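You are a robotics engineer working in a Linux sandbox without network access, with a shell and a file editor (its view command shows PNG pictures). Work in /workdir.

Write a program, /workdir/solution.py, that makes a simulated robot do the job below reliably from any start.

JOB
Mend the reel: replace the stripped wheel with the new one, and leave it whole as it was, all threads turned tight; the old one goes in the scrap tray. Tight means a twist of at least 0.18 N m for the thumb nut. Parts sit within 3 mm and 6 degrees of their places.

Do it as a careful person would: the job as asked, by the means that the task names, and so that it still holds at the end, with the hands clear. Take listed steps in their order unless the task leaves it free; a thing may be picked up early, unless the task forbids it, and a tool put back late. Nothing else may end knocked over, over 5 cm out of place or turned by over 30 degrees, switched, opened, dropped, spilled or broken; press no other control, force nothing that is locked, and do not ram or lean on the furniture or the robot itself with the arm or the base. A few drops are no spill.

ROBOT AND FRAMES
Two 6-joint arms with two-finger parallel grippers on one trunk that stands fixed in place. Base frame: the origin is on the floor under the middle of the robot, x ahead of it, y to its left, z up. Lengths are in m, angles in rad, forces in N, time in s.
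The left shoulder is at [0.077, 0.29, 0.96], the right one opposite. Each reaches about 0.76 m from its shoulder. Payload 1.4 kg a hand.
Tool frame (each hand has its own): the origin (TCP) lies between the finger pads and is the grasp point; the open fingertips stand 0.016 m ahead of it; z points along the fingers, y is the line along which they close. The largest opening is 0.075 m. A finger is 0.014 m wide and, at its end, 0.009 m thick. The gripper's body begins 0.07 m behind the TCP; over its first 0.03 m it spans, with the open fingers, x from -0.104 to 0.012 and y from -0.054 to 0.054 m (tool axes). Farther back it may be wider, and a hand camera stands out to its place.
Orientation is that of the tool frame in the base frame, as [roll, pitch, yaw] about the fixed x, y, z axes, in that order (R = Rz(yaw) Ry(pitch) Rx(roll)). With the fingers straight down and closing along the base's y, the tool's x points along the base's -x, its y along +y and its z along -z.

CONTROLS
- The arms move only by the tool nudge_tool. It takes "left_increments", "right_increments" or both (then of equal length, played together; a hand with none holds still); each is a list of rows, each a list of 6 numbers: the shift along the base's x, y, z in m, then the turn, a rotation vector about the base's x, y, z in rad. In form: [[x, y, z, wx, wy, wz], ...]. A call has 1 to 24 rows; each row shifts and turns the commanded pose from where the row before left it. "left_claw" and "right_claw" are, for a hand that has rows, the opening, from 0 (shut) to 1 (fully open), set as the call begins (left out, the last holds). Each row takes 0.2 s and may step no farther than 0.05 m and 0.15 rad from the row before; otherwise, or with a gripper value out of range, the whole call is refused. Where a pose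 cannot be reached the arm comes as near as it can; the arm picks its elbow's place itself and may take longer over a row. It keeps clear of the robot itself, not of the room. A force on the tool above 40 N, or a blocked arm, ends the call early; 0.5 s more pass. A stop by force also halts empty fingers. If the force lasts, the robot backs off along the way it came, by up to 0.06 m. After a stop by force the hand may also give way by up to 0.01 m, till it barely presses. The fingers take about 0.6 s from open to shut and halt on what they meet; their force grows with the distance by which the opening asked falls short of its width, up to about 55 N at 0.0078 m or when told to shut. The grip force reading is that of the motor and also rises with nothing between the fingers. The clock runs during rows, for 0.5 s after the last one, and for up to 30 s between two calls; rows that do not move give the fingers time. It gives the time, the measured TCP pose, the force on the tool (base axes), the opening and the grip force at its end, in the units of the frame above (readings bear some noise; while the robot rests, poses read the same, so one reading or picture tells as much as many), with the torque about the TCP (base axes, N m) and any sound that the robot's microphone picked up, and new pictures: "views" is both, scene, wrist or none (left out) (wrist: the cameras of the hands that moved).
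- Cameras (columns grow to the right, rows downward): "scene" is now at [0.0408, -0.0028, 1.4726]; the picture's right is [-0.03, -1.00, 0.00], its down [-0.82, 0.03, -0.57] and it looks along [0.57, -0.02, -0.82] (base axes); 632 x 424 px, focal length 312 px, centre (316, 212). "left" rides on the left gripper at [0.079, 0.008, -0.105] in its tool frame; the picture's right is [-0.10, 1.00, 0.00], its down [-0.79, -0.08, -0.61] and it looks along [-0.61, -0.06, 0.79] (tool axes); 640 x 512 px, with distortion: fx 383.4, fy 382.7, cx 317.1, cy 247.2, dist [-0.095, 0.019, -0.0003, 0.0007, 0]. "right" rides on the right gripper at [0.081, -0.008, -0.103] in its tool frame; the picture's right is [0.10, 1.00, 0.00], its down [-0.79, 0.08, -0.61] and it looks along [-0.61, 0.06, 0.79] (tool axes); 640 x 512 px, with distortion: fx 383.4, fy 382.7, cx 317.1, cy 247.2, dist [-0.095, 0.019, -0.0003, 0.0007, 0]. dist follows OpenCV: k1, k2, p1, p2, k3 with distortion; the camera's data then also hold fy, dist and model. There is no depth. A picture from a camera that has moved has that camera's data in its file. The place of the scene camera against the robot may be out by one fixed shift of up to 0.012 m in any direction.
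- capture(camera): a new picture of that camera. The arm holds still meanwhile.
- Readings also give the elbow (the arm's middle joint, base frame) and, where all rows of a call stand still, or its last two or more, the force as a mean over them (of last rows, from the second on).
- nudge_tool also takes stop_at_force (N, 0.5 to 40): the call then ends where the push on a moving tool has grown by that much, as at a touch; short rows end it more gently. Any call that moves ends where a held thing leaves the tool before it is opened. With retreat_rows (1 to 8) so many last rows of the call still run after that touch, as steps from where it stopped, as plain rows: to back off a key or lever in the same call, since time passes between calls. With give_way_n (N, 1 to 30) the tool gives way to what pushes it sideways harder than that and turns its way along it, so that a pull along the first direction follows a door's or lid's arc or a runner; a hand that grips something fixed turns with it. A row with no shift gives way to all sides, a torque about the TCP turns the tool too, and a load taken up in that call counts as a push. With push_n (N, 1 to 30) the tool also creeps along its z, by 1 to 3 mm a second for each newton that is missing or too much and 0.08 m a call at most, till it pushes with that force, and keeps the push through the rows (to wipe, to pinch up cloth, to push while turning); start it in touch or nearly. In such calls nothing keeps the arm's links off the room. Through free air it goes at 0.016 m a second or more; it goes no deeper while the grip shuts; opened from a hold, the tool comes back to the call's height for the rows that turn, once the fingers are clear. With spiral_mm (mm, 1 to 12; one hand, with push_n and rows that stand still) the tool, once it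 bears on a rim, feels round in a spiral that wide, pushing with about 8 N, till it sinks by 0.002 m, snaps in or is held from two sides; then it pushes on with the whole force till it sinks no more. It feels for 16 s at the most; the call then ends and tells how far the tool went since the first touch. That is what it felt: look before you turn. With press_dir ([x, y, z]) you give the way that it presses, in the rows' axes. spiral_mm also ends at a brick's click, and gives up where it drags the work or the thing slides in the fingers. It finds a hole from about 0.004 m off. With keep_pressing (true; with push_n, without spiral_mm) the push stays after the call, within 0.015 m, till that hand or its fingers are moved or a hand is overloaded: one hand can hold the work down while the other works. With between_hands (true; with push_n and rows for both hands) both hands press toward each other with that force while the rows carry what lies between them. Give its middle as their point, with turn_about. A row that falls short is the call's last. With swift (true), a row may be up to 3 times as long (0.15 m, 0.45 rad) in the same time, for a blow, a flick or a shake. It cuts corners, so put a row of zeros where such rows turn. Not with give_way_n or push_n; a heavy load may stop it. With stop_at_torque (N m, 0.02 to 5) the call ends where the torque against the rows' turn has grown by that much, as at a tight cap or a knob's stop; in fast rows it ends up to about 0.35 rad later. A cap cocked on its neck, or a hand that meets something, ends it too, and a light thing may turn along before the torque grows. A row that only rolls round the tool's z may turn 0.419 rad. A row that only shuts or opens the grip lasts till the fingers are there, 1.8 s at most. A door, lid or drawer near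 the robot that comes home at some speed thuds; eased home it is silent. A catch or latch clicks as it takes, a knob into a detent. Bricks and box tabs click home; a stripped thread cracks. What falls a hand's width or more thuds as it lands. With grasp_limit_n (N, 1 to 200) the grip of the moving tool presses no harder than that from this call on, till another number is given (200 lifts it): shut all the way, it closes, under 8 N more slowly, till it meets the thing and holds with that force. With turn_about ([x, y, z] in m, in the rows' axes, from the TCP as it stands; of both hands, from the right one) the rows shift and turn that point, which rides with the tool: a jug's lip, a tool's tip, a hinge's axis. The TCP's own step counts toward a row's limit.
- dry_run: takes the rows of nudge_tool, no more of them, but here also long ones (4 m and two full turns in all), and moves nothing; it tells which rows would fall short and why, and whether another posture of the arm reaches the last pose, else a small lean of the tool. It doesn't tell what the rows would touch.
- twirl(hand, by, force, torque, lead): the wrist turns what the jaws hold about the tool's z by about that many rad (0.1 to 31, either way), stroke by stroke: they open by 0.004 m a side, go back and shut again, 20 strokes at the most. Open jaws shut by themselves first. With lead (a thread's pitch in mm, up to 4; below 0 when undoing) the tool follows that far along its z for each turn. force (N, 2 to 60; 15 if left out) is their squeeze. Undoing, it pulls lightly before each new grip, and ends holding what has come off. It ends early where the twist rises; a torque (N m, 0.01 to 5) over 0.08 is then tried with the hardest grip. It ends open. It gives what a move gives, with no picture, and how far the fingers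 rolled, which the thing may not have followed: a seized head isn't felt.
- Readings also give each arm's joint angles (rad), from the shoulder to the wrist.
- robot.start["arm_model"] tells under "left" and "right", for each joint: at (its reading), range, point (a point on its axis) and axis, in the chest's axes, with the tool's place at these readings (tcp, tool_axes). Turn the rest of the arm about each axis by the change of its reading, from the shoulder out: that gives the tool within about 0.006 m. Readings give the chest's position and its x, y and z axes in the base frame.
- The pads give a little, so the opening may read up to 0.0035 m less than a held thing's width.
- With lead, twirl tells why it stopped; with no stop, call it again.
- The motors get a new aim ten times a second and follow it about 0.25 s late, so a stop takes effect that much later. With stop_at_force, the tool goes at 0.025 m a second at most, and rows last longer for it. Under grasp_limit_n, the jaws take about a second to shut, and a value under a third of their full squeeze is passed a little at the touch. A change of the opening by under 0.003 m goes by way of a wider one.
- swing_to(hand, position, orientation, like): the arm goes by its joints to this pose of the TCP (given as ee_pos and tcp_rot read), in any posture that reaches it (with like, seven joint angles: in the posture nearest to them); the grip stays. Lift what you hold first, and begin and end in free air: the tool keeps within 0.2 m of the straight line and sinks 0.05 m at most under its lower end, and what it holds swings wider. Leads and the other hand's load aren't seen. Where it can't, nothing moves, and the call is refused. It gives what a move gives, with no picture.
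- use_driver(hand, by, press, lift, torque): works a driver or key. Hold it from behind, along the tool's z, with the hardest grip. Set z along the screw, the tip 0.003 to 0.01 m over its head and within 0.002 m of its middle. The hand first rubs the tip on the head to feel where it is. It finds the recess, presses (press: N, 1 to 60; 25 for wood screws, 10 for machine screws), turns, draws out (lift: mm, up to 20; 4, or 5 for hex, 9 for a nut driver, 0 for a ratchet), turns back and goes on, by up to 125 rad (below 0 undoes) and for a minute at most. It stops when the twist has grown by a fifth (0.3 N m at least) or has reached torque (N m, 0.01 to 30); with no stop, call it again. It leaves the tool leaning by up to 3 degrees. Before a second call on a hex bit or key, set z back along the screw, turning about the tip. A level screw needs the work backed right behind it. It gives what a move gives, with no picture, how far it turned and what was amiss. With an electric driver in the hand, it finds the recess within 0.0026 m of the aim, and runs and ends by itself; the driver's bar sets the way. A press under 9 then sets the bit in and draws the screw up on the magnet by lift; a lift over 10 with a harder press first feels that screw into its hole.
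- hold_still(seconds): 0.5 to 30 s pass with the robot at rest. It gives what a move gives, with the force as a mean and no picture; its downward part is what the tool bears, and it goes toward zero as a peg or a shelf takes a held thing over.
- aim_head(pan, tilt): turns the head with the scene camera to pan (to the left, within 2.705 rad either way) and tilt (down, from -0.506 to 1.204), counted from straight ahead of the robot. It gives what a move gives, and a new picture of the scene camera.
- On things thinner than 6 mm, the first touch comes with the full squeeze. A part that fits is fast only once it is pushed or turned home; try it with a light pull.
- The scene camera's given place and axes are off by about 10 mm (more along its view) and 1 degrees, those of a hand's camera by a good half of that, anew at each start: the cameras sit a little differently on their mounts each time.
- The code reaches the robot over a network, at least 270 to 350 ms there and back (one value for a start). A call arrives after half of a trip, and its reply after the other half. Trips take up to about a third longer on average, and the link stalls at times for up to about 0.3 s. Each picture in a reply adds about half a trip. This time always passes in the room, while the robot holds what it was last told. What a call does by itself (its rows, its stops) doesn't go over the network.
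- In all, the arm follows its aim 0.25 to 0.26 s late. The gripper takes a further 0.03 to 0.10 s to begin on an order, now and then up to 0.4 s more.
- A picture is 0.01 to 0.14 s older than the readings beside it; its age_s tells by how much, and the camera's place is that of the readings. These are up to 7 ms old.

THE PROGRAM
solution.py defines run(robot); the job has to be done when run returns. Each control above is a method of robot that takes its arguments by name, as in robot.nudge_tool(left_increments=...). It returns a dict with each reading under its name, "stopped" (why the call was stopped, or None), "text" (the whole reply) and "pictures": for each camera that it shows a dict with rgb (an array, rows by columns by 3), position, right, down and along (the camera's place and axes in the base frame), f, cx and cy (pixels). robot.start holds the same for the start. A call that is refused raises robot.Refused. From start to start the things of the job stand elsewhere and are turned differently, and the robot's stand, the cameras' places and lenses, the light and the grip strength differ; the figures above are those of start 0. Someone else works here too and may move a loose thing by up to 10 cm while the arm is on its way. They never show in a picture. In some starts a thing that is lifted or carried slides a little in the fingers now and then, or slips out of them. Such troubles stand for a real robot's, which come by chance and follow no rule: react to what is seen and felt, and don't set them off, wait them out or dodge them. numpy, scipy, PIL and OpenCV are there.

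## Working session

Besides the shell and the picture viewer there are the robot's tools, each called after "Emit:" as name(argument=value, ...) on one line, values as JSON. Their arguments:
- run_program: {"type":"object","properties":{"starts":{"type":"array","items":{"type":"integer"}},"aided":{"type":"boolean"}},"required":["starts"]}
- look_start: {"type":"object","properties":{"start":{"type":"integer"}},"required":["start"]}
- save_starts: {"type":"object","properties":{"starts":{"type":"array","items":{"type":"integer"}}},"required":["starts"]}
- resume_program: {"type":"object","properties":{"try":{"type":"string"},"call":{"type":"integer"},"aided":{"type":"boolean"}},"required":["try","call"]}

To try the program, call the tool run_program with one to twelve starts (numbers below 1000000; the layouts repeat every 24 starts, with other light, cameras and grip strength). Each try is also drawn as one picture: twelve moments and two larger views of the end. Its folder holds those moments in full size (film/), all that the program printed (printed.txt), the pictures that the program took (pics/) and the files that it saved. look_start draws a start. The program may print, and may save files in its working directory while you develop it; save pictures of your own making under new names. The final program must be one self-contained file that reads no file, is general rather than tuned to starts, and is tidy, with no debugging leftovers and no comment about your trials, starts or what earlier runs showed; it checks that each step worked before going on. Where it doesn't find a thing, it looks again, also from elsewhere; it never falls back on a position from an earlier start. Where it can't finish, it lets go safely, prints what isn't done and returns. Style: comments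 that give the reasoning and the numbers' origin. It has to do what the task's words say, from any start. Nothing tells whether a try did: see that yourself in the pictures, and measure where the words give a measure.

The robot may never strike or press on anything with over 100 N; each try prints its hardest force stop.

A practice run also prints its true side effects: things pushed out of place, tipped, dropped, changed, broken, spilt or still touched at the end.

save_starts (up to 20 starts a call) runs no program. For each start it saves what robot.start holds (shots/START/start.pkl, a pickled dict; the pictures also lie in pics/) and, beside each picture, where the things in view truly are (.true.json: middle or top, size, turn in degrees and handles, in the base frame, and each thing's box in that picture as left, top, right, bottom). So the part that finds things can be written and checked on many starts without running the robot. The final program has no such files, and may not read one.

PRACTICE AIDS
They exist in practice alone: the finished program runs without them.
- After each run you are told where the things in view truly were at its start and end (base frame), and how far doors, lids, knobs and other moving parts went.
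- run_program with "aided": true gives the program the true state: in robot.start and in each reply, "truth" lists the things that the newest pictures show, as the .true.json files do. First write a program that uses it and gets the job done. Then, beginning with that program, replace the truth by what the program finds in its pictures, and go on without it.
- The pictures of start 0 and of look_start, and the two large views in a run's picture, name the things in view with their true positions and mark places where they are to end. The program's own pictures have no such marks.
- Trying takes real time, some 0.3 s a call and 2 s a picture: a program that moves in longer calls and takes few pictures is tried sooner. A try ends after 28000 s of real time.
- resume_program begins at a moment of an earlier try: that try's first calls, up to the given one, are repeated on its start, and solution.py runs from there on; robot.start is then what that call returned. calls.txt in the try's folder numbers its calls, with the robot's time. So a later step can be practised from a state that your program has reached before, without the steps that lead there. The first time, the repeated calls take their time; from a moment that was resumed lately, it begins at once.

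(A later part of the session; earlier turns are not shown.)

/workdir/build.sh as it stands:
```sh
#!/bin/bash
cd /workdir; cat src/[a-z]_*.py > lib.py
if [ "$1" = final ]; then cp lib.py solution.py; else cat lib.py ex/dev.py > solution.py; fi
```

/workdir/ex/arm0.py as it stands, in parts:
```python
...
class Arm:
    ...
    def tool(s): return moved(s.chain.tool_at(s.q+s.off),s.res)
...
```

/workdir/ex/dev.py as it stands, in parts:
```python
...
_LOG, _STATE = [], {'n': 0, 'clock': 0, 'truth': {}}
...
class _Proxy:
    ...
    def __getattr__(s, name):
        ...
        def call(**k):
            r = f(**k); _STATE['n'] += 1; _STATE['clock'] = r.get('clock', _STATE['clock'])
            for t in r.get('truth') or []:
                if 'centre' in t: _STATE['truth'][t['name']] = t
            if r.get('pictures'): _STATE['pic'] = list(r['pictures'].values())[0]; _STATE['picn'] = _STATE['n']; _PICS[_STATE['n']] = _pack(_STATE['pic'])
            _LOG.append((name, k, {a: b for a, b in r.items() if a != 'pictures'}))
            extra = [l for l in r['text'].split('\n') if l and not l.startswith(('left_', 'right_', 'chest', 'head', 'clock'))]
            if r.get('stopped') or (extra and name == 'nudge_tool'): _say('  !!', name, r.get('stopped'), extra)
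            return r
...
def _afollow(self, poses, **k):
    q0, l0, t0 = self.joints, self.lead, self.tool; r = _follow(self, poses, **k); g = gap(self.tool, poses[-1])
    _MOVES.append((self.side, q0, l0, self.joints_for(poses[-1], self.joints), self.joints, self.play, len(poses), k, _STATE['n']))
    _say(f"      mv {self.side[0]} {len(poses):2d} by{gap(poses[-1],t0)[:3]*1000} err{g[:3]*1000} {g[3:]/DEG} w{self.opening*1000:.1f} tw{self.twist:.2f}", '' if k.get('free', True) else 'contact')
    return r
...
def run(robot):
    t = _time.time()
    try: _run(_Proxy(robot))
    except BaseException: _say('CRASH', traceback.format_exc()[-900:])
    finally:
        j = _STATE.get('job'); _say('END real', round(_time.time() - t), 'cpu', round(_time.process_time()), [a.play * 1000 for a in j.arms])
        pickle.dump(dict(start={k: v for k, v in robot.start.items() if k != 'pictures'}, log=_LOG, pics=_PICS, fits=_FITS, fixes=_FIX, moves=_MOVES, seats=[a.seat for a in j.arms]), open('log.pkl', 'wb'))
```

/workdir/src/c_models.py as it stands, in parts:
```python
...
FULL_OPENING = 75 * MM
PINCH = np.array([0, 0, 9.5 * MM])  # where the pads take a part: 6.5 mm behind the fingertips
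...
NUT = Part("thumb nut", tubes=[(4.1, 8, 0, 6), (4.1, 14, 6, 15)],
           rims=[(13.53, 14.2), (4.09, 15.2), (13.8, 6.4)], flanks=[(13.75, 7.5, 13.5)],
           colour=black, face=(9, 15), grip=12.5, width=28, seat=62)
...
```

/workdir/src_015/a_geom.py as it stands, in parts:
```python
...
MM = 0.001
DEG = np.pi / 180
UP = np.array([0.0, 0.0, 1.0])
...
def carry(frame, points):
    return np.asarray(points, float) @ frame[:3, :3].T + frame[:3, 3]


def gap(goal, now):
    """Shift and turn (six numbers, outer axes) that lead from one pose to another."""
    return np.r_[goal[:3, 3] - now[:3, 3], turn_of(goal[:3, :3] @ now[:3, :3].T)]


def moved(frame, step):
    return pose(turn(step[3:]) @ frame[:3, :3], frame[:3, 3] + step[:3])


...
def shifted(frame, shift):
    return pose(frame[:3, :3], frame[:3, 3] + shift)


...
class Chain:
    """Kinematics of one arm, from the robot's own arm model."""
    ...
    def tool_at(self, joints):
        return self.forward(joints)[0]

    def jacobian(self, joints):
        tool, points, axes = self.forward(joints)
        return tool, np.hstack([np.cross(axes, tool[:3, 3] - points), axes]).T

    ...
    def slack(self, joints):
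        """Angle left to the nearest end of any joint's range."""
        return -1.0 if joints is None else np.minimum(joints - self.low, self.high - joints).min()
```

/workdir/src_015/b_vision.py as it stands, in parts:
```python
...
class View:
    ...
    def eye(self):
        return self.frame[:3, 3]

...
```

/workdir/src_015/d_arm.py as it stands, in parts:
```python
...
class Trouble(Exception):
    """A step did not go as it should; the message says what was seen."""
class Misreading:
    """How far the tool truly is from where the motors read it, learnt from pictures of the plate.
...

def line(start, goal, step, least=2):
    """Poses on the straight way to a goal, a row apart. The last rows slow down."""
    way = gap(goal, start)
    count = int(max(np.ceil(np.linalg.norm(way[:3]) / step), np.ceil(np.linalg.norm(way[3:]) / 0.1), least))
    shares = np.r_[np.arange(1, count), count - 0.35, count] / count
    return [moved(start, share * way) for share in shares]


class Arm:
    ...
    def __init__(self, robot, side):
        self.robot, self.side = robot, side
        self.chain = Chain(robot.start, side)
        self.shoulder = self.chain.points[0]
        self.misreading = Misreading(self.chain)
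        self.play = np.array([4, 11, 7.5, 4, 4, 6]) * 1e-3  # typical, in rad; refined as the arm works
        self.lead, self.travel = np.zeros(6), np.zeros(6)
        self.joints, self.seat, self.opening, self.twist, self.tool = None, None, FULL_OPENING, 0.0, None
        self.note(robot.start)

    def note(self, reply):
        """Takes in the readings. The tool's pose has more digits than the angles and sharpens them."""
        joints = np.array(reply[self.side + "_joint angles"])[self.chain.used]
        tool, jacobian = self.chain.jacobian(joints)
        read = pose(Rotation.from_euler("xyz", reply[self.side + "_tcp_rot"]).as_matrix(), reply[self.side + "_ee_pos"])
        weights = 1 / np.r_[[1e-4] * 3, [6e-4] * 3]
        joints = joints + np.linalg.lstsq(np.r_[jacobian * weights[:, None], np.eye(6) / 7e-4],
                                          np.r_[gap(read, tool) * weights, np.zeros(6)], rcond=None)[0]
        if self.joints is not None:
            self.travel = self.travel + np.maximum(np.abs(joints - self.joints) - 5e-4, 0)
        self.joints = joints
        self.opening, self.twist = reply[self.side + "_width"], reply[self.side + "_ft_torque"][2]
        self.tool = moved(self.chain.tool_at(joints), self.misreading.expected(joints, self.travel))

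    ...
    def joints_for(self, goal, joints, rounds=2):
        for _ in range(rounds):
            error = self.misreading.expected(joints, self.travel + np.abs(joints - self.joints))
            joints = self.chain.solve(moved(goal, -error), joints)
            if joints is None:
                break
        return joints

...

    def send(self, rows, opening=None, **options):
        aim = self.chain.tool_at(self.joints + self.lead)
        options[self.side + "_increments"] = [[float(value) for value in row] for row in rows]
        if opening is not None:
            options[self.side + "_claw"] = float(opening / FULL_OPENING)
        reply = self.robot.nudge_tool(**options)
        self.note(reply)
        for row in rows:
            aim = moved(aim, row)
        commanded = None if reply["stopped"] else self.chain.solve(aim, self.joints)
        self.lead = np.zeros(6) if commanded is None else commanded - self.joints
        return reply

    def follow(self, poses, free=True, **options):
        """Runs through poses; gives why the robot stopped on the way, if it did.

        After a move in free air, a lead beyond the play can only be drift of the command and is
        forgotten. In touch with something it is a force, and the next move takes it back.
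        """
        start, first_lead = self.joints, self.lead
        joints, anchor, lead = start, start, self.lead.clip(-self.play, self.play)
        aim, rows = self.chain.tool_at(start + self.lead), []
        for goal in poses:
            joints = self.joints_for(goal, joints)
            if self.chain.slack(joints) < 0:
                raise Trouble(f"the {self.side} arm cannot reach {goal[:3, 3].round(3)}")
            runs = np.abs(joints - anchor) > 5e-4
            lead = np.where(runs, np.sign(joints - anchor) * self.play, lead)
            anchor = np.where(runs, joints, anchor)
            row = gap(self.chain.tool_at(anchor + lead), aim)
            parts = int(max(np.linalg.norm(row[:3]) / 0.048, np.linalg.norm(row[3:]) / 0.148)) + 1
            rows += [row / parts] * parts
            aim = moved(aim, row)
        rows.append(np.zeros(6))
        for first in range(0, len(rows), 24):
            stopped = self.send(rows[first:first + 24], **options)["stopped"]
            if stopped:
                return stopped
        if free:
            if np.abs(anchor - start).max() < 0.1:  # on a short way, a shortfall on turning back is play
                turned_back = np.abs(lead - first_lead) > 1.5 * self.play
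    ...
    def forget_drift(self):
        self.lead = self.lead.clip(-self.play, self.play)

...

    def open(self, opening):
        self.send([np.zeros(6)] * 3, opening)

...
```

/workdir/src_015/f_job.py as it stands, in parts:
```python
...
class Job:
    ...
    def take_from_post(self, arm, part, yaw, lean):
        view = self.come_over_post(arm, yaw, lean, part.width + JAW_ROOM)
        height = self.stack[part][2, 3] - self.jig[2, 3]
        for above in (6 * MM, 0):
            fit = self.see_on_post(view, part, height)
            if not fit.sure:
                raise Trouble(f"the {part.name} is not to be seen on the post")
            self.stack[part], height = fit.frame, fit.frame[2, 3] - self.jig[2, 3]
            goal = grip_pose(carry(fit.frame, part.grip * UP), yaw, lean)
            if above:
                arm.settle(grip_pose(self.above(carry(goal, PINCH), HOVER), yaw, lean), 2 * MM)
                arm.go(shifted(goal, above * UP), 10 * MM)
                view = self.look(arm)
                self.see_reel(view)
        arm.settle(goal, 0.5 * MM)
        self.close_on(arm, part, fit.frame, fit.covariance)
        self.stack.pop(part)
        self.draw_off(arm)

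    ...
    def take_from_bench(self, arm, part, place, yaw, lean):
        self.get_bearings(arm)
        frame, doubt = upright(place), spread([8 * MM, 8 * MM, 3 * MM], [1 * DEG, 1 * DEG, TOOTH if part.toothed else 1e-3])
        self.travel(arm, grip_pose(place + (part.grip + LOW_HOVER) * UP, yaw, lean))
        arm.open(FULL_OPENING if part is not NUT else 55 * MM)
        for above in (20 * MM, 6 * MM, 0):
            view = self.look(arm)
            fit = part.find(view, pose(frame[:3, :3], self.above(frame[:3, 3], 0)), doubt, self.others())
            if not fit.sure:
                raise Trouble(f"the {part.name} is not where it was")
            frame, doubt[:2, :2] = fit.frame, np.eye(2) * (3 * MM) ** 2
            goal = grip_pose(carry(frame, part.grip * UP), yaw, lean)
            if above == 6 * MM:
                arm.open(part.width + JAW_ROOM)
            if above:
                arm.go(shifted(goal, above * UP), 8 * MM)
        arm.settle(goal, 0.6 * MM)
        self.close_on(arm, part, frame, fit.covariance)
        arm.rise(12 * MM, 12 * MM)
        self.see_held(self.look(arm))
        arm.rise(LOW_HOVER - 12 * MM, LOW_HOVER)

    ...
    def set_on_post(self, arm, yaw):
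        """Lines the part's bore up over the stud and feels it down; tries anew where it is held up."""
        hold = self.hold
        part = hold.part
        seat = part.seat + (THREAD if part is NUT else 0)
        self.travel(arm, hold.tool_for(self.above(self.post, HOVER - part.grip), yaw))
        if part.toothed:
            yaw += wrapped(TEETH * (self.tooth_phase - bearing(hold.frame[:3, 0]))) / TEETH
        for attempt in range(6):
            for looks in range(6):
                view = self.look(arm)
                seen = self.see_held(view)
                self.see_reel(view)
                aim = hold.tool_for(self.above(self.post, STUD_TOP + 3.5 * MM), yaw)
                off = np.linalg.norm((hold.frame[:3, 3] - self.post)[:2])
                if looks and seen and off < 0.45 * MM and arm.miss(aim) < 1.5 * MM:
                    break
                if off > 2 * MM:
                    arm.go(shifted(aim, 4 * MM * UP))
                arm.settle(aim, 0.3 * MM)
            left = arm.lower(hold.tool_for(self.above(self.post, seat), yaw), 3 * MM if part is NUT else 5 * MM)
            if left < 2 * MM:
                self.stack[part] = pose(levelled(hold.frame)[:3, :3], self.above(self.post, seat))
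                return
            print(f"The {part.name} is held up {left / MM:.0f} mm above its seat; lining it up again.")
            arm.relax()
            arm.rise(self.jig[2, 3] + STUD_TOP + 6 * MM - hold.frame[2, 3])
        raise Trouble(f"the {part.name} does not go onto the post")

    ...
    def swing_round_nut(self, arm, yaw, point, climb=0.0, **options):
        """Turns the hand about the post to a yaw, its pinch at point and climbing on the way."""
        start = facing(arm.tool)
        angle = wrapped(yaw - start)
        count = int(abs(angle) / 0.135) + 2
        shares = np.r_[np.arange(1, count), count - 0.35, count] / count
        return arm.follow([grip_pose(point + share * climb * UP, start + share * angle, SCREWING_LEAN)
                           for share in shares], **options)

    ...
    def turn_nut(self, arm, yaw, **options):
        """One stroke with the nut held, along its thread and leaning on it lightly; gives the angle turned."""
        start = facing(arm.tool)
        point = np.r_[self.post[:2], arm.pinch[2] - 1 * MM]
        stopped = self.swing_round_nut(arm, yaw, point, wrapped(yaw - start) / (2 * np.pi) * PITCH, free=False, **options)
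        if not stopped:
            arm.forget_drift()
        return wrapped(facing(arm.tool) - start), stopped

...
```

```bash
cd /workdir && python - <<'E'
p='src/d_arm.py'; s=open(p).read()
a=s.index('def line(start'); 
s=s[:a]+'''class Friction:
    """How far the command has to lead each joint, tracked by a Kalman filter.

    A joint moves only once its command leads it by some play, which is its friction over its stiffness.
    To that comes an offset from sag, and from the drift of a command that is given in steps.
    """

    PLAY = np.array([3, 11, 7.5, 4, 4, 5]) * 1e-3  # typical, in rad
    SCATTER = np.r_[[0.6 * MM] * 3, [3e-3] * 3]  # of the tool, from one like move to the next
    OFFSET = 8e-3  # a centimetre of sag at the tool comes to about this in the joints

    def __init__(self):
        self.state = np.r_[np.zeros(6), self.PLAY]
        self.covariance = np.diag(np.r_[[self.OFFSET] * 6, 0.4 * self.PLAY] ** 2)

    def lead(self, ways=0):
        return self.state[:6] + ways * self.state[6:]

    def blur(self, sigma):
        self.covariance[:6, :6] += np.eye(6) * sigma ** 2

    def learn(self, ways, lead, jacobian):
        used = ways != 0
        scatter = np.linalg.pinv(jacobian) * self.SCATTER
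        noise = (scatter @ scatter.T + 1e-6 * np.eye(6))[np.ix_(used, used)]
        slopes = np.c_[np.eye(6), np.diag(ways)][used]
        gain = self.covariance @ slopes.T @ np.linalg.inv(slopes @ self.covariance @ slopes.T + noise)
        self.state = self.state + gain @ (lead[used] - slopes @ self.state)
        self.covariance = self.covariance - gain @ slopes @ self.covariance


def line(start, goal, step, least=2):
    """Poses on the straight way to a goal, a row apart. The last rows slow down."""
    way = gap(goal, start)
    count = int(max(np.ceil(np.linalg.norm(way[:3]) / step), np.ceil(np.linalg.norm(way[3:]) / 0.1), least))
    return [moved(start, share * way) for share in eased(count)]


def eased(count):
    return np.r_[np.arange(1, count), count - 0.35, count] / count


class Arm:
    """Moves the true tool, not the read one, and makes up for the friction in the joints.

    Every path is worked out in the joints, and each joint is given its lead in the way that it runs.
    """

    STILL = np.array([0.7, 0.7, 0.8, 1.5, 1.5, 2.5]) * 1e-3  # a joint is not stirred for less: 0.3 mm at the tool

    def __init__(self, robot, side):
        self.robot, self.side = robot, side
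        self.chain = Chain(robot.start, side)
        self.shoulder = self.chain.points[0]
        self.misreading, self.friction = Misreading(self.chain), Friction()
        self.travel = np.zeros(6)
        self.joints, self.seat, self.opening, self.twist, self.tool = None, None, FULL_OPENING, 0.0, None
        self.note(robot.start)
        self.aim = self.chain.tool_at(self.joints)

'''+s[s.index('    def note(self, reply)'):s.index('    def send(self')]+'''    def send(self, rows, opening=None, **options):
        options[self.side + "_increments"] = [[float(value) for value in row] for row in rows]
        if opening is not None:
            options[self.side + "_claw"] = float(opening / FULL_OPENING)
        before = self.joints
        reply = self.robot.nudge_tool(**options)
        self.note(reply)
        self.friction.blur(np.hypot(0.006 * np.abs(self.joints - before)[:4].max(), 3e-4))
        for row in rows:
            self.aim = moved(self.aim, row)
        if reply["stopped"]:  # the command then lies somewhere near the tool
            self.aim = self.chain.tool_at(self.joints + self.friction.lead())
            self.friction.blur(Friction.OFFSET)
        return reply["stopped"]

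    def rows_through(self, commands):
        aim, rows = self.aim, []
        for joints in commands:
            row = gap(self.chain.tool_at(joints), aim)
            parts = int(max(np.linalg.norm(row[:3]) / 0.048, np.linalg.norm(row[3:]) / 0.148)) + 1
            rows += [row / parts] * parts
            aim = moved(aim, row)
        return rows + [np.zeros(6)]

    def follow(self, poses, free=True, **options):
        """Runs through poses; gives why the robot stopped on the way, if it did.

        Only a move in free air tells about the friction: in touch with something, a lead is a force.
        """
        joints = anchor = turned_at = self.joints
        ways, commands = np.zeros(6), []
        for goal in poses:
            joints = self.joints_for(goal, joints)
            if self.chain.slack(joints) < 0:
                raise Trouble(f"the {self.side} arm cannot reach {goal[:3, 3].round(3)}")
            change = joints - anchor
            turns = (np.abs(change) > self.STILL) & (ways * change <= 0)
            ways, turned_at = np.where(turns, np.sign(change), ways), np.where(turns, anchor, turned_at)
            anchor = np.where(ways * change > 0, joints, anchor)
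            commands.append(anchor + self.friction.lead(ways))
        rows = self.rows_through(commands)
        for first in range(0, len(rows), 24):
            stopped = self.send(rows[first:first + 24], **options)
            if stopped:
                return stopped
        self.ran = ways * (ways * (self.joints - turned_at) > 3e-3)
        self.lead = commands[-1] - self.joints
        if free:
            self.note_free_run()
        return None

    def note_free_run(self):
        self.friction.learn(self.ran, self.lead, self.chain.jacobian(self.joints)[1])

    def run(self, poses, **options):
        stopped = self.follow(poses, **options)
        if stopped:
            raise Trouble(f"the {self.side} arm was stopped: {stopped}")

    def go(self, goal, step=20 * MM):
        self.run(line(self.tool, goal, step))

    def miss(self, goal):
        """How far the pinch is from where it is at goal. Height counts half, a degree as half a mm."""
        return max(np.linalg.norm((carry(goal, PINCH) - self.pinch) * [1, 1, 0.5]),
                   np.linalg.norm(gap(goal, self.tool)[3:]) * 0.5 * MM / DEG)

    def settle(self, goal, within=0.8 * MM, tries=4):
        for _ in range(tries):
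            if self.miss(goal) < within:
                break
            self.go(goal, 6 * MM)

    def lower(self, goal, step=4 * MM, beyond=2.5 * MM):
        """Feels its way straight down to a pose and a little beyond; gives the height left above it.

        The arm gives by about 1.5 mm for each newton, so a step that is held up presses gently.
        """
        height, stalls = self.tool[2, 3] - goal[2, 3], 0
        for _ in range(40):
            if height < -beyond or stalls == 2:
                break
            stride = 5.5 * MM if stalls else np.clip(height, 3.5 * MM, step)
            self.run(line(self.tool, shifted(goal, (height - stride) * UP), 3 * MM), free=False)
            sunk, height = height - (self.tool[2, 3] - goal[2, 3]), self.tool[2, 3] - goal[2, 3]
            stalls = stalls + 1 if sunk < 0.3 * stride else 0
        return height

    def rise(self, height, step=8 * MM, free=True):
        """Goes straight up in steps, each of which takes back what the one before strayed."""
        start = self.tool
        for share in np.linspace(0, 1, int(np.ceil(height / step)) + 1)[1:]:
            self.run(line(self.tool, shifted(start, share * height * UP), 4 * MM), free=free)

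    def relax(self):
        """Takes the command back to where the joints are, so that the hand does not jump on opening."""
        self.send(self.rows_through([self.joints + self.friction.lead()]))

'''+s[s.index('    def open(self'):]
s=s.replace("        self.travel = np.zeros(6)\n        self.joints, self.seat","        self.travel, self.ran, self.lead = np.zeros((3, 6))\n        self.joints, self.seat")
open(p,'w').write(s)

p='ex/dev.py'; s=open(p).read()
s=s.replace("not l.startswith(('left_', 'right_', 'chest', 'head', 'clock'))]","not l.startswith(('left_', 'right_', 'chest', 'head', 'clock')) and 'joints allow' not in l]")
s=s.replace("_MOVES.append((self.side, q0, l0, self.joints_for(poses[-1], self.joints), self.joints, self.play, len(poses), k, _STATE['n']))","_MOVES.append((self.side, q0, self.lead, self.ran, self.joints_for(poses[-1], self.joints), self.joints, self.friction.state, len(poses), k, _STATE['n']))")
s=s.replace("[a.play * 1000 for a in j.arms]","[a.friction.state * 1000 for a in j.arms]")
open(p,'w').write(s)

p='src/f_job.py'; s=open(p).read()
s=s.replace("arm.settle(goal, 0.5 * MM)","arm.settle(goal, 0.7 * MM)").replace("arm.settle(goal, 0.6 * MM)","arm.settle(goal)")
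s=s.replace("""        count = int(abs(angle) / 0.135) + 2
        shares = np.r_[np.arange(1, count), count - 0.35, count] / count
""","").replace("for share in shares], **options)","for share in eased(int(abs(angle) / 0.135) + 2)], **options)")
s=s.replace("""        if not stopped:
            arm.forget_drift()
""","")
s=s.replace("off < 0.45 * MM and arm.miss(aim) < 1.5 * MM","off < 0.6 * MM and arm.miss(aim) < 1.2 * MM").replace("arm.settle(aim, 0.3 * MM)","arm.settle(aim, 0.5 * MM)")
s=s.replace("3 * MM if part is NUT else 5 * MM)","4 * MM if part is NUT else 7 * MM)")
open(p,'w').write(s)
E
sh build.sh && python -c "import solution" && echo ok
```

```text
ok
```

Emit:
run_program(starts=[5], aided=true)

```text
start 5: the program ran to its end; ended at 1146 s after 481 calls; force stops 0; side effects: none; picture: runs/018_start5/film.png
truly, at the start (base frame, m): reel case middle [0.401, -0.17, 0.785], turned -90.0 degrees; new wheel middle [0.386, -0.32, 0.752], turned 152.0 degrees; reel lid middle [0.39, -0.17, 0.79], turned -90.0 degrees; thumb nut middle [0.39, -0.17, 0.809], turned -90.0 degrees; scrap tray top [0.5, 0.02, 0.744], turned -90.0 degrees; scrap tray middle [0.5, 0.02, 0.755], turned -90.0 degrees; leaflet middle [0.651, -0.281, 0.873], turned -100.0 degrees
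truly, at the end (base frame, m): reel case middle [0.401, -0.169, 0.785], turned -92.0 degrees; new wheel middle [0.39, -0.168, 0.77], turned 159.0 degrees; reel lid middle [0.39, -0.169, 0.79], turned -87.0 degrees; thumb nut middle [0.39, -0.169, 0.809], turned -157.0 degrees; stripped wheel middle [0.485, 0.01, 0.756], turned -74.0 degrees; scrap tray top [0.5, 0.02, 0.744], turned -90.0 degrees; leaflet middle [0.651, -0.281, 0.873], turned -100.0 degrees
[ 0.24  1.05 39.01] tilt[0.01 0.01] d[0.81 0.09 0.01]  T[ 390. -169.  790.] y-86 t0
[ 470 1121.4]     fit thumb nut      ok  n61 sh0.80 st1.2 at[-0.05  0.99 62.01] tilt[ 0.79 -0.32] d[-0.3  -0.06  0.01]  T[ 390. -169.  809.] y-125 t0
[ 470 1121.4] close_on right thumb nut [ 402. -152.  816.] [0. 0. 0.]
[ 471 1124.8]   grip_nut -> 0.000
[ 471 1124.8] turn_nut right -0.989
[ 472 1127.7]   !! nudge_tool stopped in row 5 (right hand): the torque grew by the amount asked; the commanded pose is now the measured one ['stopped in row 5 (right hand): the torque grew by the amount asked; the commanded pose is now the measured one']
[ 472 1127.7]       mv r 23 by[-2.33  3.79 -1.56] err[ 1.03 -4.63  1.71] [ -0.1   -0.28 133.23] w25.8 tw-0.08 contact
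[ 472 1127.7]   turn_nut -> (-0.470, stopped in row 5 (right hand): the torque grew by the amount asked; the commanded pose is now the measured one)
stroke -26.935081129630266 stopped in row 5 (right hand): the torque grew by the amount asked; the commanded pose is now the measured one -0.08 0.0
[ 472 1127.7] turn_nut right 1.249
[ 473 1129.5]       mv r  3 by[-0.46  0.25 -1.01] err[0.46 0.64 1.02] [ 0.25 -0.19  1.68] w25.8 tw0.25 contact
[ 473 1129.5]   turn_nut -> (-0.058, None)
twist 0.25
[ 473 1129.5] turn_nut right 1.192
[ 474 1131.2]       mv r  3 by[-0.59 -0.59 -1.  ] err[0.29 0.72 0.88] [ 0.32 -0.13  2.28] w25.8 tw0.33 contact
[ 474 1131.2]   turn_nut -> (-0.047, None)
twist 0.33
[ 474 1131.2] leave_post right thumb nut
[ 477 1136.4]       mv r  5 by[ 0.    0.   14.93] err[-1.01 -0.04 -0.71] [-0.   -0.02  0.06] w44.1 tw0.00 
[ 478 1138.5]       mv r  5 by[ 1.01  0.04 15.64] err[-0.73 -0.57 -0.28] [-0.    0.01 -0.04] w44.1 tw-0.03 
[ 479 1138.5]     plate ok  n56 sh0.97 st0.5 d[ 0.65 -0.23  0.2 ] r[ 0.13  0.08 -0.  ] prior[2.09 2.13 1.71] sd[0.52 0.77 0.28]
[ 479 1138.5]     fit lid            ok  n85 sh0.86 st0.2 at[ 0.46  1.03 39.01] tilt[0.02 0.01] d[ 0.22 -0.02  0.01]  T[ 390. -169.  790.] y-87 t0
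[ 479 1138.5]     fit thumb nut      ok  n54 sh0.71 st1.2 at[ 0.18  1.15 61.6 ] tilt[0.36 0.  ] d[-0.28  0.13 -0.4 ]  T[ 390. -169.  809.] y-157 t0
[ 479 1138.5] look_over_bench
[ 480 1144.3]       mv r 18 by[-150.81 -226.41  132.12] err[ 0.39 -0.4  -3.45] [ 0.66 -0.31  0.35] w44.1 tw0.03 
[ 481 1145.8] END real 956 cpu 62 [array([ 19.1 , -24.25, -18.87,  23.72,   4.78,  19.79,   2.09,  13.9 ,   8.55,   4.99,   4.1 ,   6.18]), array([-0.45, -0.18, -8.6 ,  5.55, -3.91, -0.69,  3.26, 10.34,  7.74,  4.03,  3.97,  4.96])]
```

View /workdir/runs/018_start5/film.png

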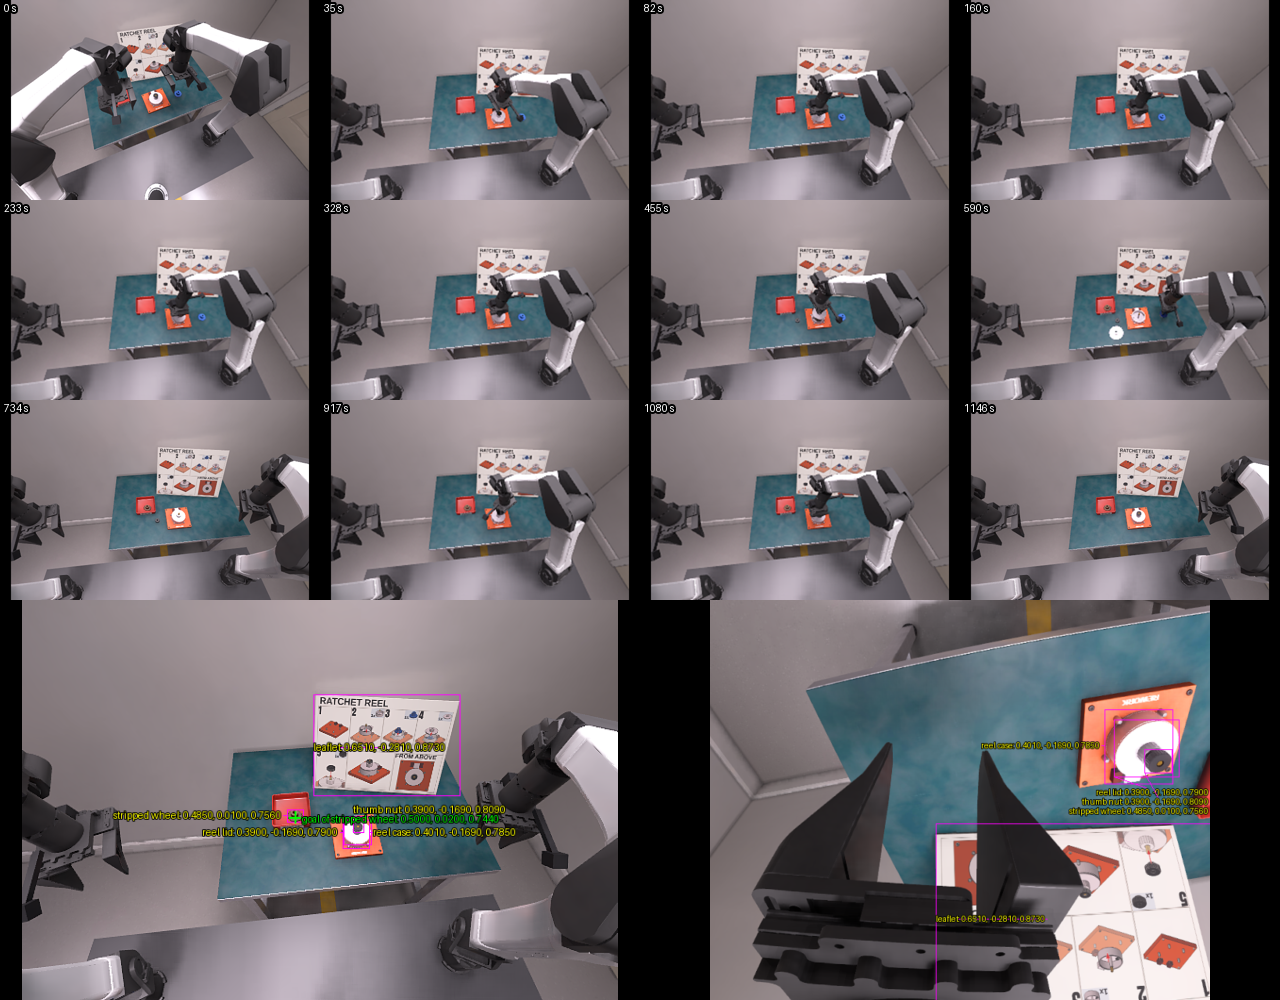

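```bash
cd /workdir && cp solution.py sol_dev018.py; grep -n "mount thumb" runs/018_start5/printed.txt; awk '/mount thumb/{f=1} f' runs/018_start5/printed.txt | grep -v "plate ok" | cut -c1-200 | head -150
```

```text
474:[ 316  727.0] mount thumb nut
[ 316  727.0] mount thumb nut
[ 316  727.0] seek thumb nut function
[ 316  727.0] look_over_bench 0
[ 317  732.2]       mv r 15 by[-148.59 -226.1   131.16] err[ 2.64 -2.21  0.16] [ 0.14  0.24 -0.22] w42.0 tw-0.06 
[ 318  733.7]   seek -> [403. -31. 754.]
[ 318  733.7] plan_strokes
[ 318  733.7]   plan_strokes -> (right, 0.408, 1.396)
[ 318  733.7] come_over_post right 0.408 0.262 0.075
[ 318  733.7] get_bearings right
[ 319  738.4]       mv r 15 by[ 147.41  228.92 -131.83] err[-1.23 -0.49  0.75] [0.11 0.1  0.09] w42.0 tw-0.04 
[ 321  740.1]     fit lid            ok  n111 sh0.84 st0.2 at[-0.02  0.33 38.98] tilt[ 0.   -0.01] d[-0.09  0.04 -0.02]  T[ 390. -170.  790.] y-84 t0
[ 321  740.1]   come_over_post -> View
[ 321  740.1] take_from_bench right thumb nut [403. -31. 754.] 0.666 0.262
[ 321  740.1] get_bearings right
[ 322  743.7]       mv r  8 by[  1.82 121.62 -53.49] err[-2.24  0.53  1.45] [ 0.09 -0.4   0.08] w75.0 tw-0.01 
[ 324  745.8]     fit thumb nut      ok  n64 sh0.84 st0.5 at[ -1.5  125.04   0.28] tilt[-0.07  0.01] d[-2.46  3.08  0.28]  T[389. -45. 747.] y-120 t0
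[ 325  748.6]       mv r  4 by[ -1.13   2.33 -20.55] err[-2.17 -1.45 -0.44] [-0.23  0.1   0.1 ] w54.8 tw0.01 
[ 326  748.6]     fit thumb nut      ok  n59 sh0.78 st0.9 at[ -2.24 124.13   1.62] tilt[-0.59  0.43] d[-0.73 -0.92  1.62]  T[389. -45. 747.] y-120 t0
[ 328  753.3]       mv r  3 by[  1.48   1.02 -11.39] err[-1.22 -0.98 -0.96] [-0.04  0.02 -0.18] w44.3 tw-0.02 
[ 329  753.3]     fit thumb nut      ok  n54 sh0.71 st0.4 at[ -1.89 124.43   1.13] tilt[-0.57  0.36] d[0.34 0.31 1.13]  T[389. -45. 747.] y-120 t0
[ 330  756.4]       mv r  3 by[ 1.6   1.1  -5.39] err[3.78 2.86 2.2 ] [ 0.18 -0.49 -0.09] w44.3 tw-0.06 
[ 331  758.1]       mv r  3 by[-3.78 -2.86 -2.2 ] err[1.34 0.37 0.41] [ 0.1  -0.04 -0.17] w44.3 tw0.01 
[ 332  759.8]       mv r  3 by[-1.34 -0.37 -0.41] err[-0.24 -0.34 -0.25] [-0.01  0.14 -0.14] w44.3 tw0.03 
[ 332  759.8] close_on right thumb nut [400. -28. 755.] [ 0.  0. -0.]
[ 334  764.5]       mv r  5 by[ 0.  0. 12.] err[-0.25 -0.51 -0.77] [-0.1   0.17 -0.09] w26.2 tw0.01 
[ 335  764.5]     fit thumb nut      ok  n43 sh0.86 st1.5 at[ -2.61 124.4   12.5 ] tilt[-0.28  0.04] d[0.54 0.25 0.57]  T[389. -45. 759.] y-120 t0
[ 336  768.3]       mv r  9 by[ 0.  0. 28.] err[-0.55 -0.36 -0.64] [ 0.   -0.03  0.05] w26.2 tw0.03 
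[ 336  768.3] set_on_post right 0.408
[ 337  771.9]       mv r 12 by[   2.8  -122.97   52.65] err[1.26 1.1  0.43] [ 0.03 -0.18  0.14] w26.2 tw0.02 
[ 338  771.9]     fit thumb nut      ok  n50 sh1.00 st1.7 at[ 1.48  2.75 92.56] tilt[0.12 0.02] d[1.08 0.38 0.04]  T[ 391. -167.  840.] y-134 t0
[ 338  771.9]     fit lid            ok  n98 sh0.81 st0.1 at[ 0.07  0.21 38.99] tilt[ 0.   -0.01] d[ 0.09 -0.12 -0.01]  T[ 390. -170.  790.] y-84 t0
[ 339  774.4]       mv r  3 by[-1.46 -2.52 -9.07] err[ 0.42 -0.51 -1.14] [-0.05  0.24  0.02] w26.2 tw-0.05 
[ 340  776.1]       mv r  3 by[-0.42  0.51 -2.86] err[-0.01  0.63  0.44] [-0.06  0.16  0.23] w26.2 tw0.00 
[ 341  777.9]       mv r  3 by[ 0.01 -0.63 -0.44] err[ 0.81 -0.92  0.8 ] [ 0.03  0.11 -0.09] w26.2 tw0.02 
[ 342  779.6]       mv r  3 by[-0.81  0.92 -0.8 ] err[0.99 0.11 0.98] [-0.11 -0.28  0.15] w26.2 tw0.03 
[ 343  781.3]       mv r  3 by[-0.99 -0.11 -0.98] err[-0.36 -0.79 -0.72] [-0.13  0.31 -0.  ] w26.2 tw0.00 
[ 344  781.3]     fit thumb nut      ok  n49 sh0.98 st1.7 at[-0.32 -0.78 78.98] tilt[0.32 0.2 ] d[0.94 0.26 0.16]  T[ 389. -170.  826.] y-135 t1
[ 344  781.3]     fit lid            ok  n91 sh0.85 st0.2 at[ 0.09  0.24 38.98] tilt[ 0.01 -0.  ] d[ 0.02  0.04 -0.02]  T[ 390. -170.  790.] y-84 t0
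[ 345  784.1]       mv r  3 by[0.29 0.95 0.49] err[-0.65 -0.59  0.72] [-0.02 -0.04  0.1 ] w26.2 tw0.02 
[ 346  785.9]       mv r  3 by[ 0.65  0.59 -0.72] err[ 0.06 -0.82  0.32] [-0.08  0.09  0.  ] w26.2 tw-0.02 
[ 347  787.6]       mv r  3 by[-0.06  0.82 -0.32] err[-0.11 -0.45  0.31] [-0.08  0.1   0.09] w26.2 tw0.05 
[ 348  789.3]       mv r  3 by[ 0.11  0.45 -0.31] err[-0.15  0.02  0.24] [-0.07  0.09  0.12] w26.2 tw0.02 
[ 349  789.3]     fit thumb nut      ok  n49 sh0.98 st1.7 at[ 0.05 -0.53 79.7 ] tilt[0.03 0.01] d[0.99 0.28 0.13]  T[ 390. -170.  827.] y-135 t0
[ 349  789.3]     fit lid            ok  n92 sh0.84 st0.2 at[ 0.1   0.29 38.97] tilt[ 0.01 -0.01] d[ 0.    0.05 -0.03]  T[ 390. -170.  790.] y-84 t0
[ 350  791.9]       mv r  3 by[ 0.03  0.81 -0.21] err[-0.28 -0.9  -0.1 ] [-0.02  0.11  0.01] w26.2 tw-0.01 
[ 351  793.6]       mv r  3 by[0.28 0.9  0.1 ] err[ 0.15 -0.65  0.27] [0.02 0.03 0.01] w26.2 tw0.00 
[ 352  795.4]       mv r  3 by[-0.15  0.65 -0.27] err[ 0.25 -0.82  1.3 ] [-0.08  0.11 -0.  ] w26.2 tw0.02 
[ 353  797.1]       mv r  3 by[-0.25  0.82 -1.3 ] err[ 0.51 -0.62 -0.01] [-0.11  0.07  0.07] w26.2 tw0.01 
[ 354  797.1]     fit thumb nut      ok  n49 sh0.98 st1.7 at[ 0.72 -0.12 79.43] tilt[0.04 0.13] d[1.08 0.34 0.05]  T[ 390. -170.  827.] y-135 t0
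[ 354  797.1]     fit lid            ok  n93 sh0.85 st0.2 at[ 0.16  0.23 39.02] tilt[ 0.   -0.01] d[ 0.06 -0.06  0.02]  T[ 390. -170.  790.] y-84 t0
[ 355  799.8]       mv r  3 by[-0.58  0.31  0.06] err[ 0.27 -0.81  0.15] [-0.03  0.11 -0.1 ] w26.2 tw-0.01 
[ 356  801.5]       mv r  3 by[-0.27  0.81 -0.15] err[ 0.05 -0.61 -0.1 ] [-0.02  0.08 -0.02] w26.2 tw-0.02 
[ 357  803.2]       mv r  3 by[-0.05  0.61  0.1 ] err[ 0.83 -0.76  0.71] [ 0.06 -0.09 -0.11] w26.2 tw-0.01 
[ 358  805.0]       mv r  3 by[-0.83  0.76 -0.71] err[ 0.37 -1.55  0.31] [-0.03  0.08 -0.15] w26.2 tw-0.06 
[ 359  805.0]     fit thumb nut      ok  n49 sh0.98 st1.7 at[ 0.07 -0.38 79.88] tilt[0.12 0.07] d[1.04 0.31 0.08]  T[ 390. -170.  828.] y-135 t0
[ 359  805.0]     fit lid            ok  n96 sh0.85 st0.2 at[ 0.13  0.11 38.99] tilt[ 0.01 -0.01] d[-0.03 -0.12 -0.01]  T[ 390. -170.  790.] y-84 t0
[ 359  805.0] lower [ 399. -154.  845.] 0.004
[ 360  807.7]       mv r  3 by[ 0.01  0.46 -4.  ] err[-0.2  -0.69  0.06] [-0.06  0.18 -0.03] w26.2 tw-0.01 contact
[ 361  809.4]       mv r  3 by[ 0.2   0.69 -4.  ] err[ 0.81 -0.1   1.05] [-0.02  0.06  0.01] w26.2 tw-0.03 contact
[ 362  811.1]       mv r  3 by[-0.81  0.1  -3.5 ] err[ 0.59 -0.21  0.71] [-0.05  0.14  0.01] w26.3 tw0.00 contact
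[ 363  812.9]       mv r  3 by[-0.59  0.21 -3.5 ] err[ 0.75 -0.36  2.48] [-0.04  0.14 -0.07] w26.3 tw0.00 contact
[ 364  814.6]       mv r  3 by[-0.75  0.36 -5.5 ] err[ 0.85 -0.28  5.29] [-0.03  0.12 -0.07] w26.3 tw-0.01 contact
[ 364  814.6]   lower -> -0.001
[ 364  814.6] screw_down right 0.408 1.396
[ 364  814.6] turn_nut right -0.989
[ 365  819.2]       mv r 13 by[ 1.54  3.93 -1.29] err[0.55 0.25 1.48] [0.59 0.19 0.34] w26.3 tw0.07 contact
[ 365  819.2]   turn_nut -> (-1.389, None)
stroke -79.58941051247106 None 0.07 7.22364788016503
[ 367  822.1] grip_nut right 1.804 0.007
[ 368  828.1]       mv r 23 by[ 0.89 -3.68  1.46] err[ 0.3  -2.34  0.72] [-0.54  0.08 -0.07] w44.1 tw-0.03 
[ 369  828.1]     fit lid            ok  n90 sh0.86 st0.4 at[ 0.92  0.36 38.99] tilt[0.   0.01] d[ 0.79  0.25 -0.01]  T[ 391. -170.  790.] y-85 t0
[ 369  828.1]     fit thumb nut      ok  n71 sh0.93 st1.1 at[ 1.22  0.44 68.93] tilt[ 0.36 -0.03] d[ 0.3   0.07 -0.29]  T[ 391. -170.  817.] y146 t0
[ 370  830.8]       mv r  3 by[ 0.19  2.54 -2.85] err[-0.47 -1.01 -0.31] [-0.55  0.1   0.21] w44.1 tw0.04 
[ 371  832.5]       mv r  3 by[0.47 1.01 0.31] err[ 0.51 -1.15  0.05] [-0.46 -0.09  0.14] w44.1 tw0.03 
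[ 372  834.2]       mv r  3 by[-0.51  1.15 -0.05] err[ 0.28 -0.95  0.19] [-0.35 -0.08  0.14] w44.1 tw-0.02 
[ 373  836.0]       mv r  3 by[-0.28  0.95 -0.19] err[-0.13 -0.47 -0.01] [-0.32 -0.01 -0.27] w44.1 tw0.04 
[ 373  836.0] close_on right thumb nut [ 403. -152.  823.] [0. 0. 0.]
[ 374  838.5]   grip_nut -> 0.007
[ 374  838.5] turn_nut right -0.989
[ 375  845.7]       mv r 23 by[-1.75  4.78 -1.56] err[-0.7   0.46  1.18] [ 0.5  -0.17  0.71] w26.1 tw0.08 contact
[ 375  845.7]   turn_nut -> (-2.776, None)
stroke -159.05024934549675 None 0.08 6.379259782788992
[ 377  848.6] grip_nut right 1.804 0.006
[ 378  854.5]       mv r 23 by[ 1.81 -4.49  1.54] err[ 0.16 -1.05  0.7 ] [-0.35  0.22 -0.05] w43.8 tw0.00 
[ 379  854.5]     fit lid            ok  n89 sh0.90 st0.2 at[ 0.84  0.64 39.  ] tilt[-0.    0.01] d[-0.08  0.28 -0.  ]  T[ 391. -169.  790.] y-85 t0
[ 379  854.5]     fit thumb nut      ok  n69 sh0.91 st0.3 at[ 0.91  0.68 68.52] tilt[ 0.21 -0.08] d[0.08 0.04 0.14]  T[ 391. -169.  816.] y-13 t0
[ 380  857.2]       mv r  3 by[-0.22  1.18 -2.11] err[1.89 0.07 1.54] [-0.15 -0.31  0.09] w43.8 tw-0.03 
[ 381  858.9]       mv r  3 by[-1.89 -0.07 -1.54] err[ 1.56 -0.52  1.21] [-0.19 -0.23  0.01] w43.8 tw-0.02 
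[ 382  860.6]       mv r  3 by[-1.56  0.52 -1.21] err[ 1.36 -0.1   1.21] [-0.19 -0.23  0.07] w43.8 tw0.04 
[ 383  862.4]       mv r  3 by[-1.36  0.1  -1.21] err[ 1.05 -0.    1.35] [-0.19 -0.2   0.08] w43.8 tw0.03 
[ 383  862.4] close_on right thumb nut [ 403. -152.  823.] [0. 0. 0.]
[ 384  864.9]   grip_nut -> 0.007
[ 384  864.9] turn_nut right -0.989
[ 385  872.4]       mv r 23 by[-2.17  4.65 -1.57] err[-2.01  0.13  1.23] [0.54 0.28 0.85] w26.5 tw0.11 contact
[ 385  872.4]   turn_nut -> (-2.780, None)
stroke -159.25601244384262 None 0.11 5.9651577181859405
[ 387  875.4] grip_nut right 1.804 0.006
[ 388  881.4]       mv r 23 by[ 2.71 -5.97  0.25] err[ 0.4  -0.13 -0.23] [-0.28  0.04  0.14] w44.2 tw-0.05 
[ 389  881.4]     fit lid            ok  n91 sh0.91 st0.6 at[-0.17  1.21 38.98] tilt[0.   0.01] d[-1.01  0.57 -0.02]  T[ 390. -169.  790.] y-86 t0
[ 389  881.4]     fit thumb nut      ok  n66 sh0.87 st0.6 at[-0.02  1.28 67.93] tilt[0.36 0.01] d[ 0.16  0.07 -0.03]  T[ 390. -169.  816.] y-172 t0
[ 390  884.0]       mv r  3 by[-1.56  0.7  -1.43] err[1.06 0.44 0.8 ] [-0.2  -0.15 -0.01] w44.2 tw0.06 
[ 391  885.7]       mv r  3 by[-1.06 -0.44 -0.8 ] err[-0.09 -0.54  0.04] [-0.16  0.02 -0.1 ] w44.2 tw0.00 
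[ 391  885.7] close_on right thumb nut [ 402. -151.  822.] [-0.  0.  0.]
[ 392  888.3]   grip_nut -> 0.006
[ 392  888.3] turn_nut right -0.989
[ 393  895.4]       mv r 23 by[-2.22  5.21 -1.56] err[-1.05 -1.02  0.49] [ 0.7  -0.17  0.42] w26.4 tw0.11 contact
[ 393  895.4]   turn_nut -> (-2.783, None)
stroke -159.4375808672104 None 0.11 5.3782982355781055
[ 395  898.4] grip_nut right 1.804 0.005
[ 396  904.2]       mv r 23 by[ 2.47 -3.75  3.62] err[ 1.12  0.95 -1.29] [-0.24  0.04 -0.11] w44.6 tw-0.05 
[ 397  904.2]     fit lid            ok  n90 sh0.87 st0.1 at[-0.03  1.19 39.  ] tilt[0.01 0.01] d[ 0.15 -0.02  0.  ]  T[ 390. -169.  790.] y-86 t0
[ 397  904.2]     fit thumb nut      ok  n66 sh0.87 st0.2 at[ 0.01  1.21 67.51] tilt[ 0.39 -0.07] d[0.04 0.03 0.14]  T[ 390. -169.  815.] y29 t0
[ 398  906.9]       mv r  3 by[-1.09 -1.05 -0.18] err[0.34 0.2  0.24] [-0.12 -0.19  0.19] w44.6 tw-0.05 
[ 398  906.9] close_on right thumb nut [ 402. -151.  822.] [0. 0. 0.]
[ 399  909.4]   grip_nut -> 0.006
[ 399  909.4] turn_nut right -0.989
[ 400  916.5]       mv r 23 by[-2.19  4.35 -1.56] err[-0.86 -0.95  0.78] [ 0.75 -0.03  0.43] w25.8 tw0.09 contact
[ 400  916.5]   turn_nut -> (-2.787, None)
stroke -159.66645979319975 None 0.09 4.960474788395992
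[ 402  919.5] grip_nut right 1.804 0.005
[ 403  925.4]       mv r 23 by[ 1.58 -2.93  1.32] err[ 0.17  1.43 -0.94] [-0.11  0.25 -0.19] w43.8 tw-0.02 
[ 404  925.4]     fit lid            ok  n93 sh0.93 st0.2 at[-0.19  1.09 39.01] tilt[-0.01  0.02] d[-0.16 -0.1   0.01]  T[ 390. -169.  790.] y-86 t0
[ 404  925.4]     fit thumb nut      ok  n67 sh0.88 st0.4 at[-0.1   1.15 67.16] tilt[0.27 0.01] d[0.09 0.06 0.2 ]  T[ 390. -169.  814.] y-131 t0
[ 405  928.0]       mv r  3 by[-0.51 -0.77 -0.29] err[1.06 0.22 0.87] [-0.13 -0.03 -0.26] w43.8 tw-0.02 
[ 406  929.7]       mv r  3 by[-1.06 -0.22 -0.87] err[-0.48  0.11 -0.44] [-0.11  0.16  0.02] w43.8 tw-0.08 
[ 406  929.7] close_on right thumb nut [ 402. -151.  821.] [0. 0. 0.]
[ 407  932.2]   grip_nut -> 0.005
[ 407  932.2] turn_nut right -0.989
[ 408  939.3]       mv r 23 by[-1.8   4.05 -1.56] err[-0.49 -1.05  0.78] [ 0.61 -0.04  0.39] w26.1 tw0.08 contact
[ 408  939.3]   turn_nut -> (-2.790, None)
stroke -159.83320707784407 None 0.08 4.606339367325251
[ 410  942.3] grip_nut right 1.804 0.005
[ 411  948.1]       mv r 23 by[ 0.61 -3.37  1.99] err[-0.29 -0.21 -0.73] [-0.35  0.38 -0.26] w44.5 tw-0.01 
[ 412  948.1]     fit lid            ok  n87 sh0.86 st0.2 at[-0.15  0.76 39.  ] tilt[0.01 0.01] d[ 0.04 -0.33  0.  ]  T[ 390. -169.  790.] y-86 t0
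[ 412  948.1]     fit thumb nut      ok  n69 sh0.91 st0.7 at[ 0.03  0.83 66.71] tilt[0.4  0.17] d[0.19 0.07 0.1 ]  T[ 390. -169.  814.] y70 t0
[ 412  948.1] close_on right thumb nut [ 402. -152.  821.] [0. 0. 0.]
[ 413  951.8]   grip_nut -> 0.005
[ 413  951.8] turn_nut right -0.989
[ 414  958.4]       mv r 23 by[-2.27  3.75 -1.56] err[-0.88 -0.48  1.11] [ 0.87 -0.32  0.69] w26.3 tw0.06 contact
[ 414  958.4]   turn_nut -> (-2.783, None)
stroke -159.4414996443295 None 0.06 4.152615446561163
[ 416  961.5] grip_nut right 1.804 0.004
[ 417  967.4]       mv r 23 by[ 1.37 -3.63  1.93] err[-0.06 -0.74 -1.85] [-0.3   0.14 -0.04] w44.6 tw-0.03 
[ 418  967.4]     fit lid            ok  n87 sh0.89 st0.1 at[-0.25  0.82 38.99] tilt[0.   0.01] d[-0.1   0.06 -0.01]  T[ 390. -169.  790.] y-86 t0
[ 418  967.4]     fit thumb nut      ok  n69 sh0.91 st0.7 at[-0.07  0.88 66.07] tilt[ 0.63 -0.01] d[ 0.18  0.07 -0.08]  T[ 390. -169.  813.] y-90 t0
[ 418  967.4] close_on right thumb nut [ 402. -152.  820.] [0. 0. 0.]
[ 419  970.8]   grip_nut -> 0.004
[ 419  970.8] turn_nut right -0.989
[ 420  977.9]       mv r 23 by[-2.86  4.11 -1.56] err[-1.07 -0.29  1.31] [ 1.04 -0.21  0.36] w25.9 tw0.08 contact
[ 420  977.9]   turn_nut -> (-2.788, None)
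```

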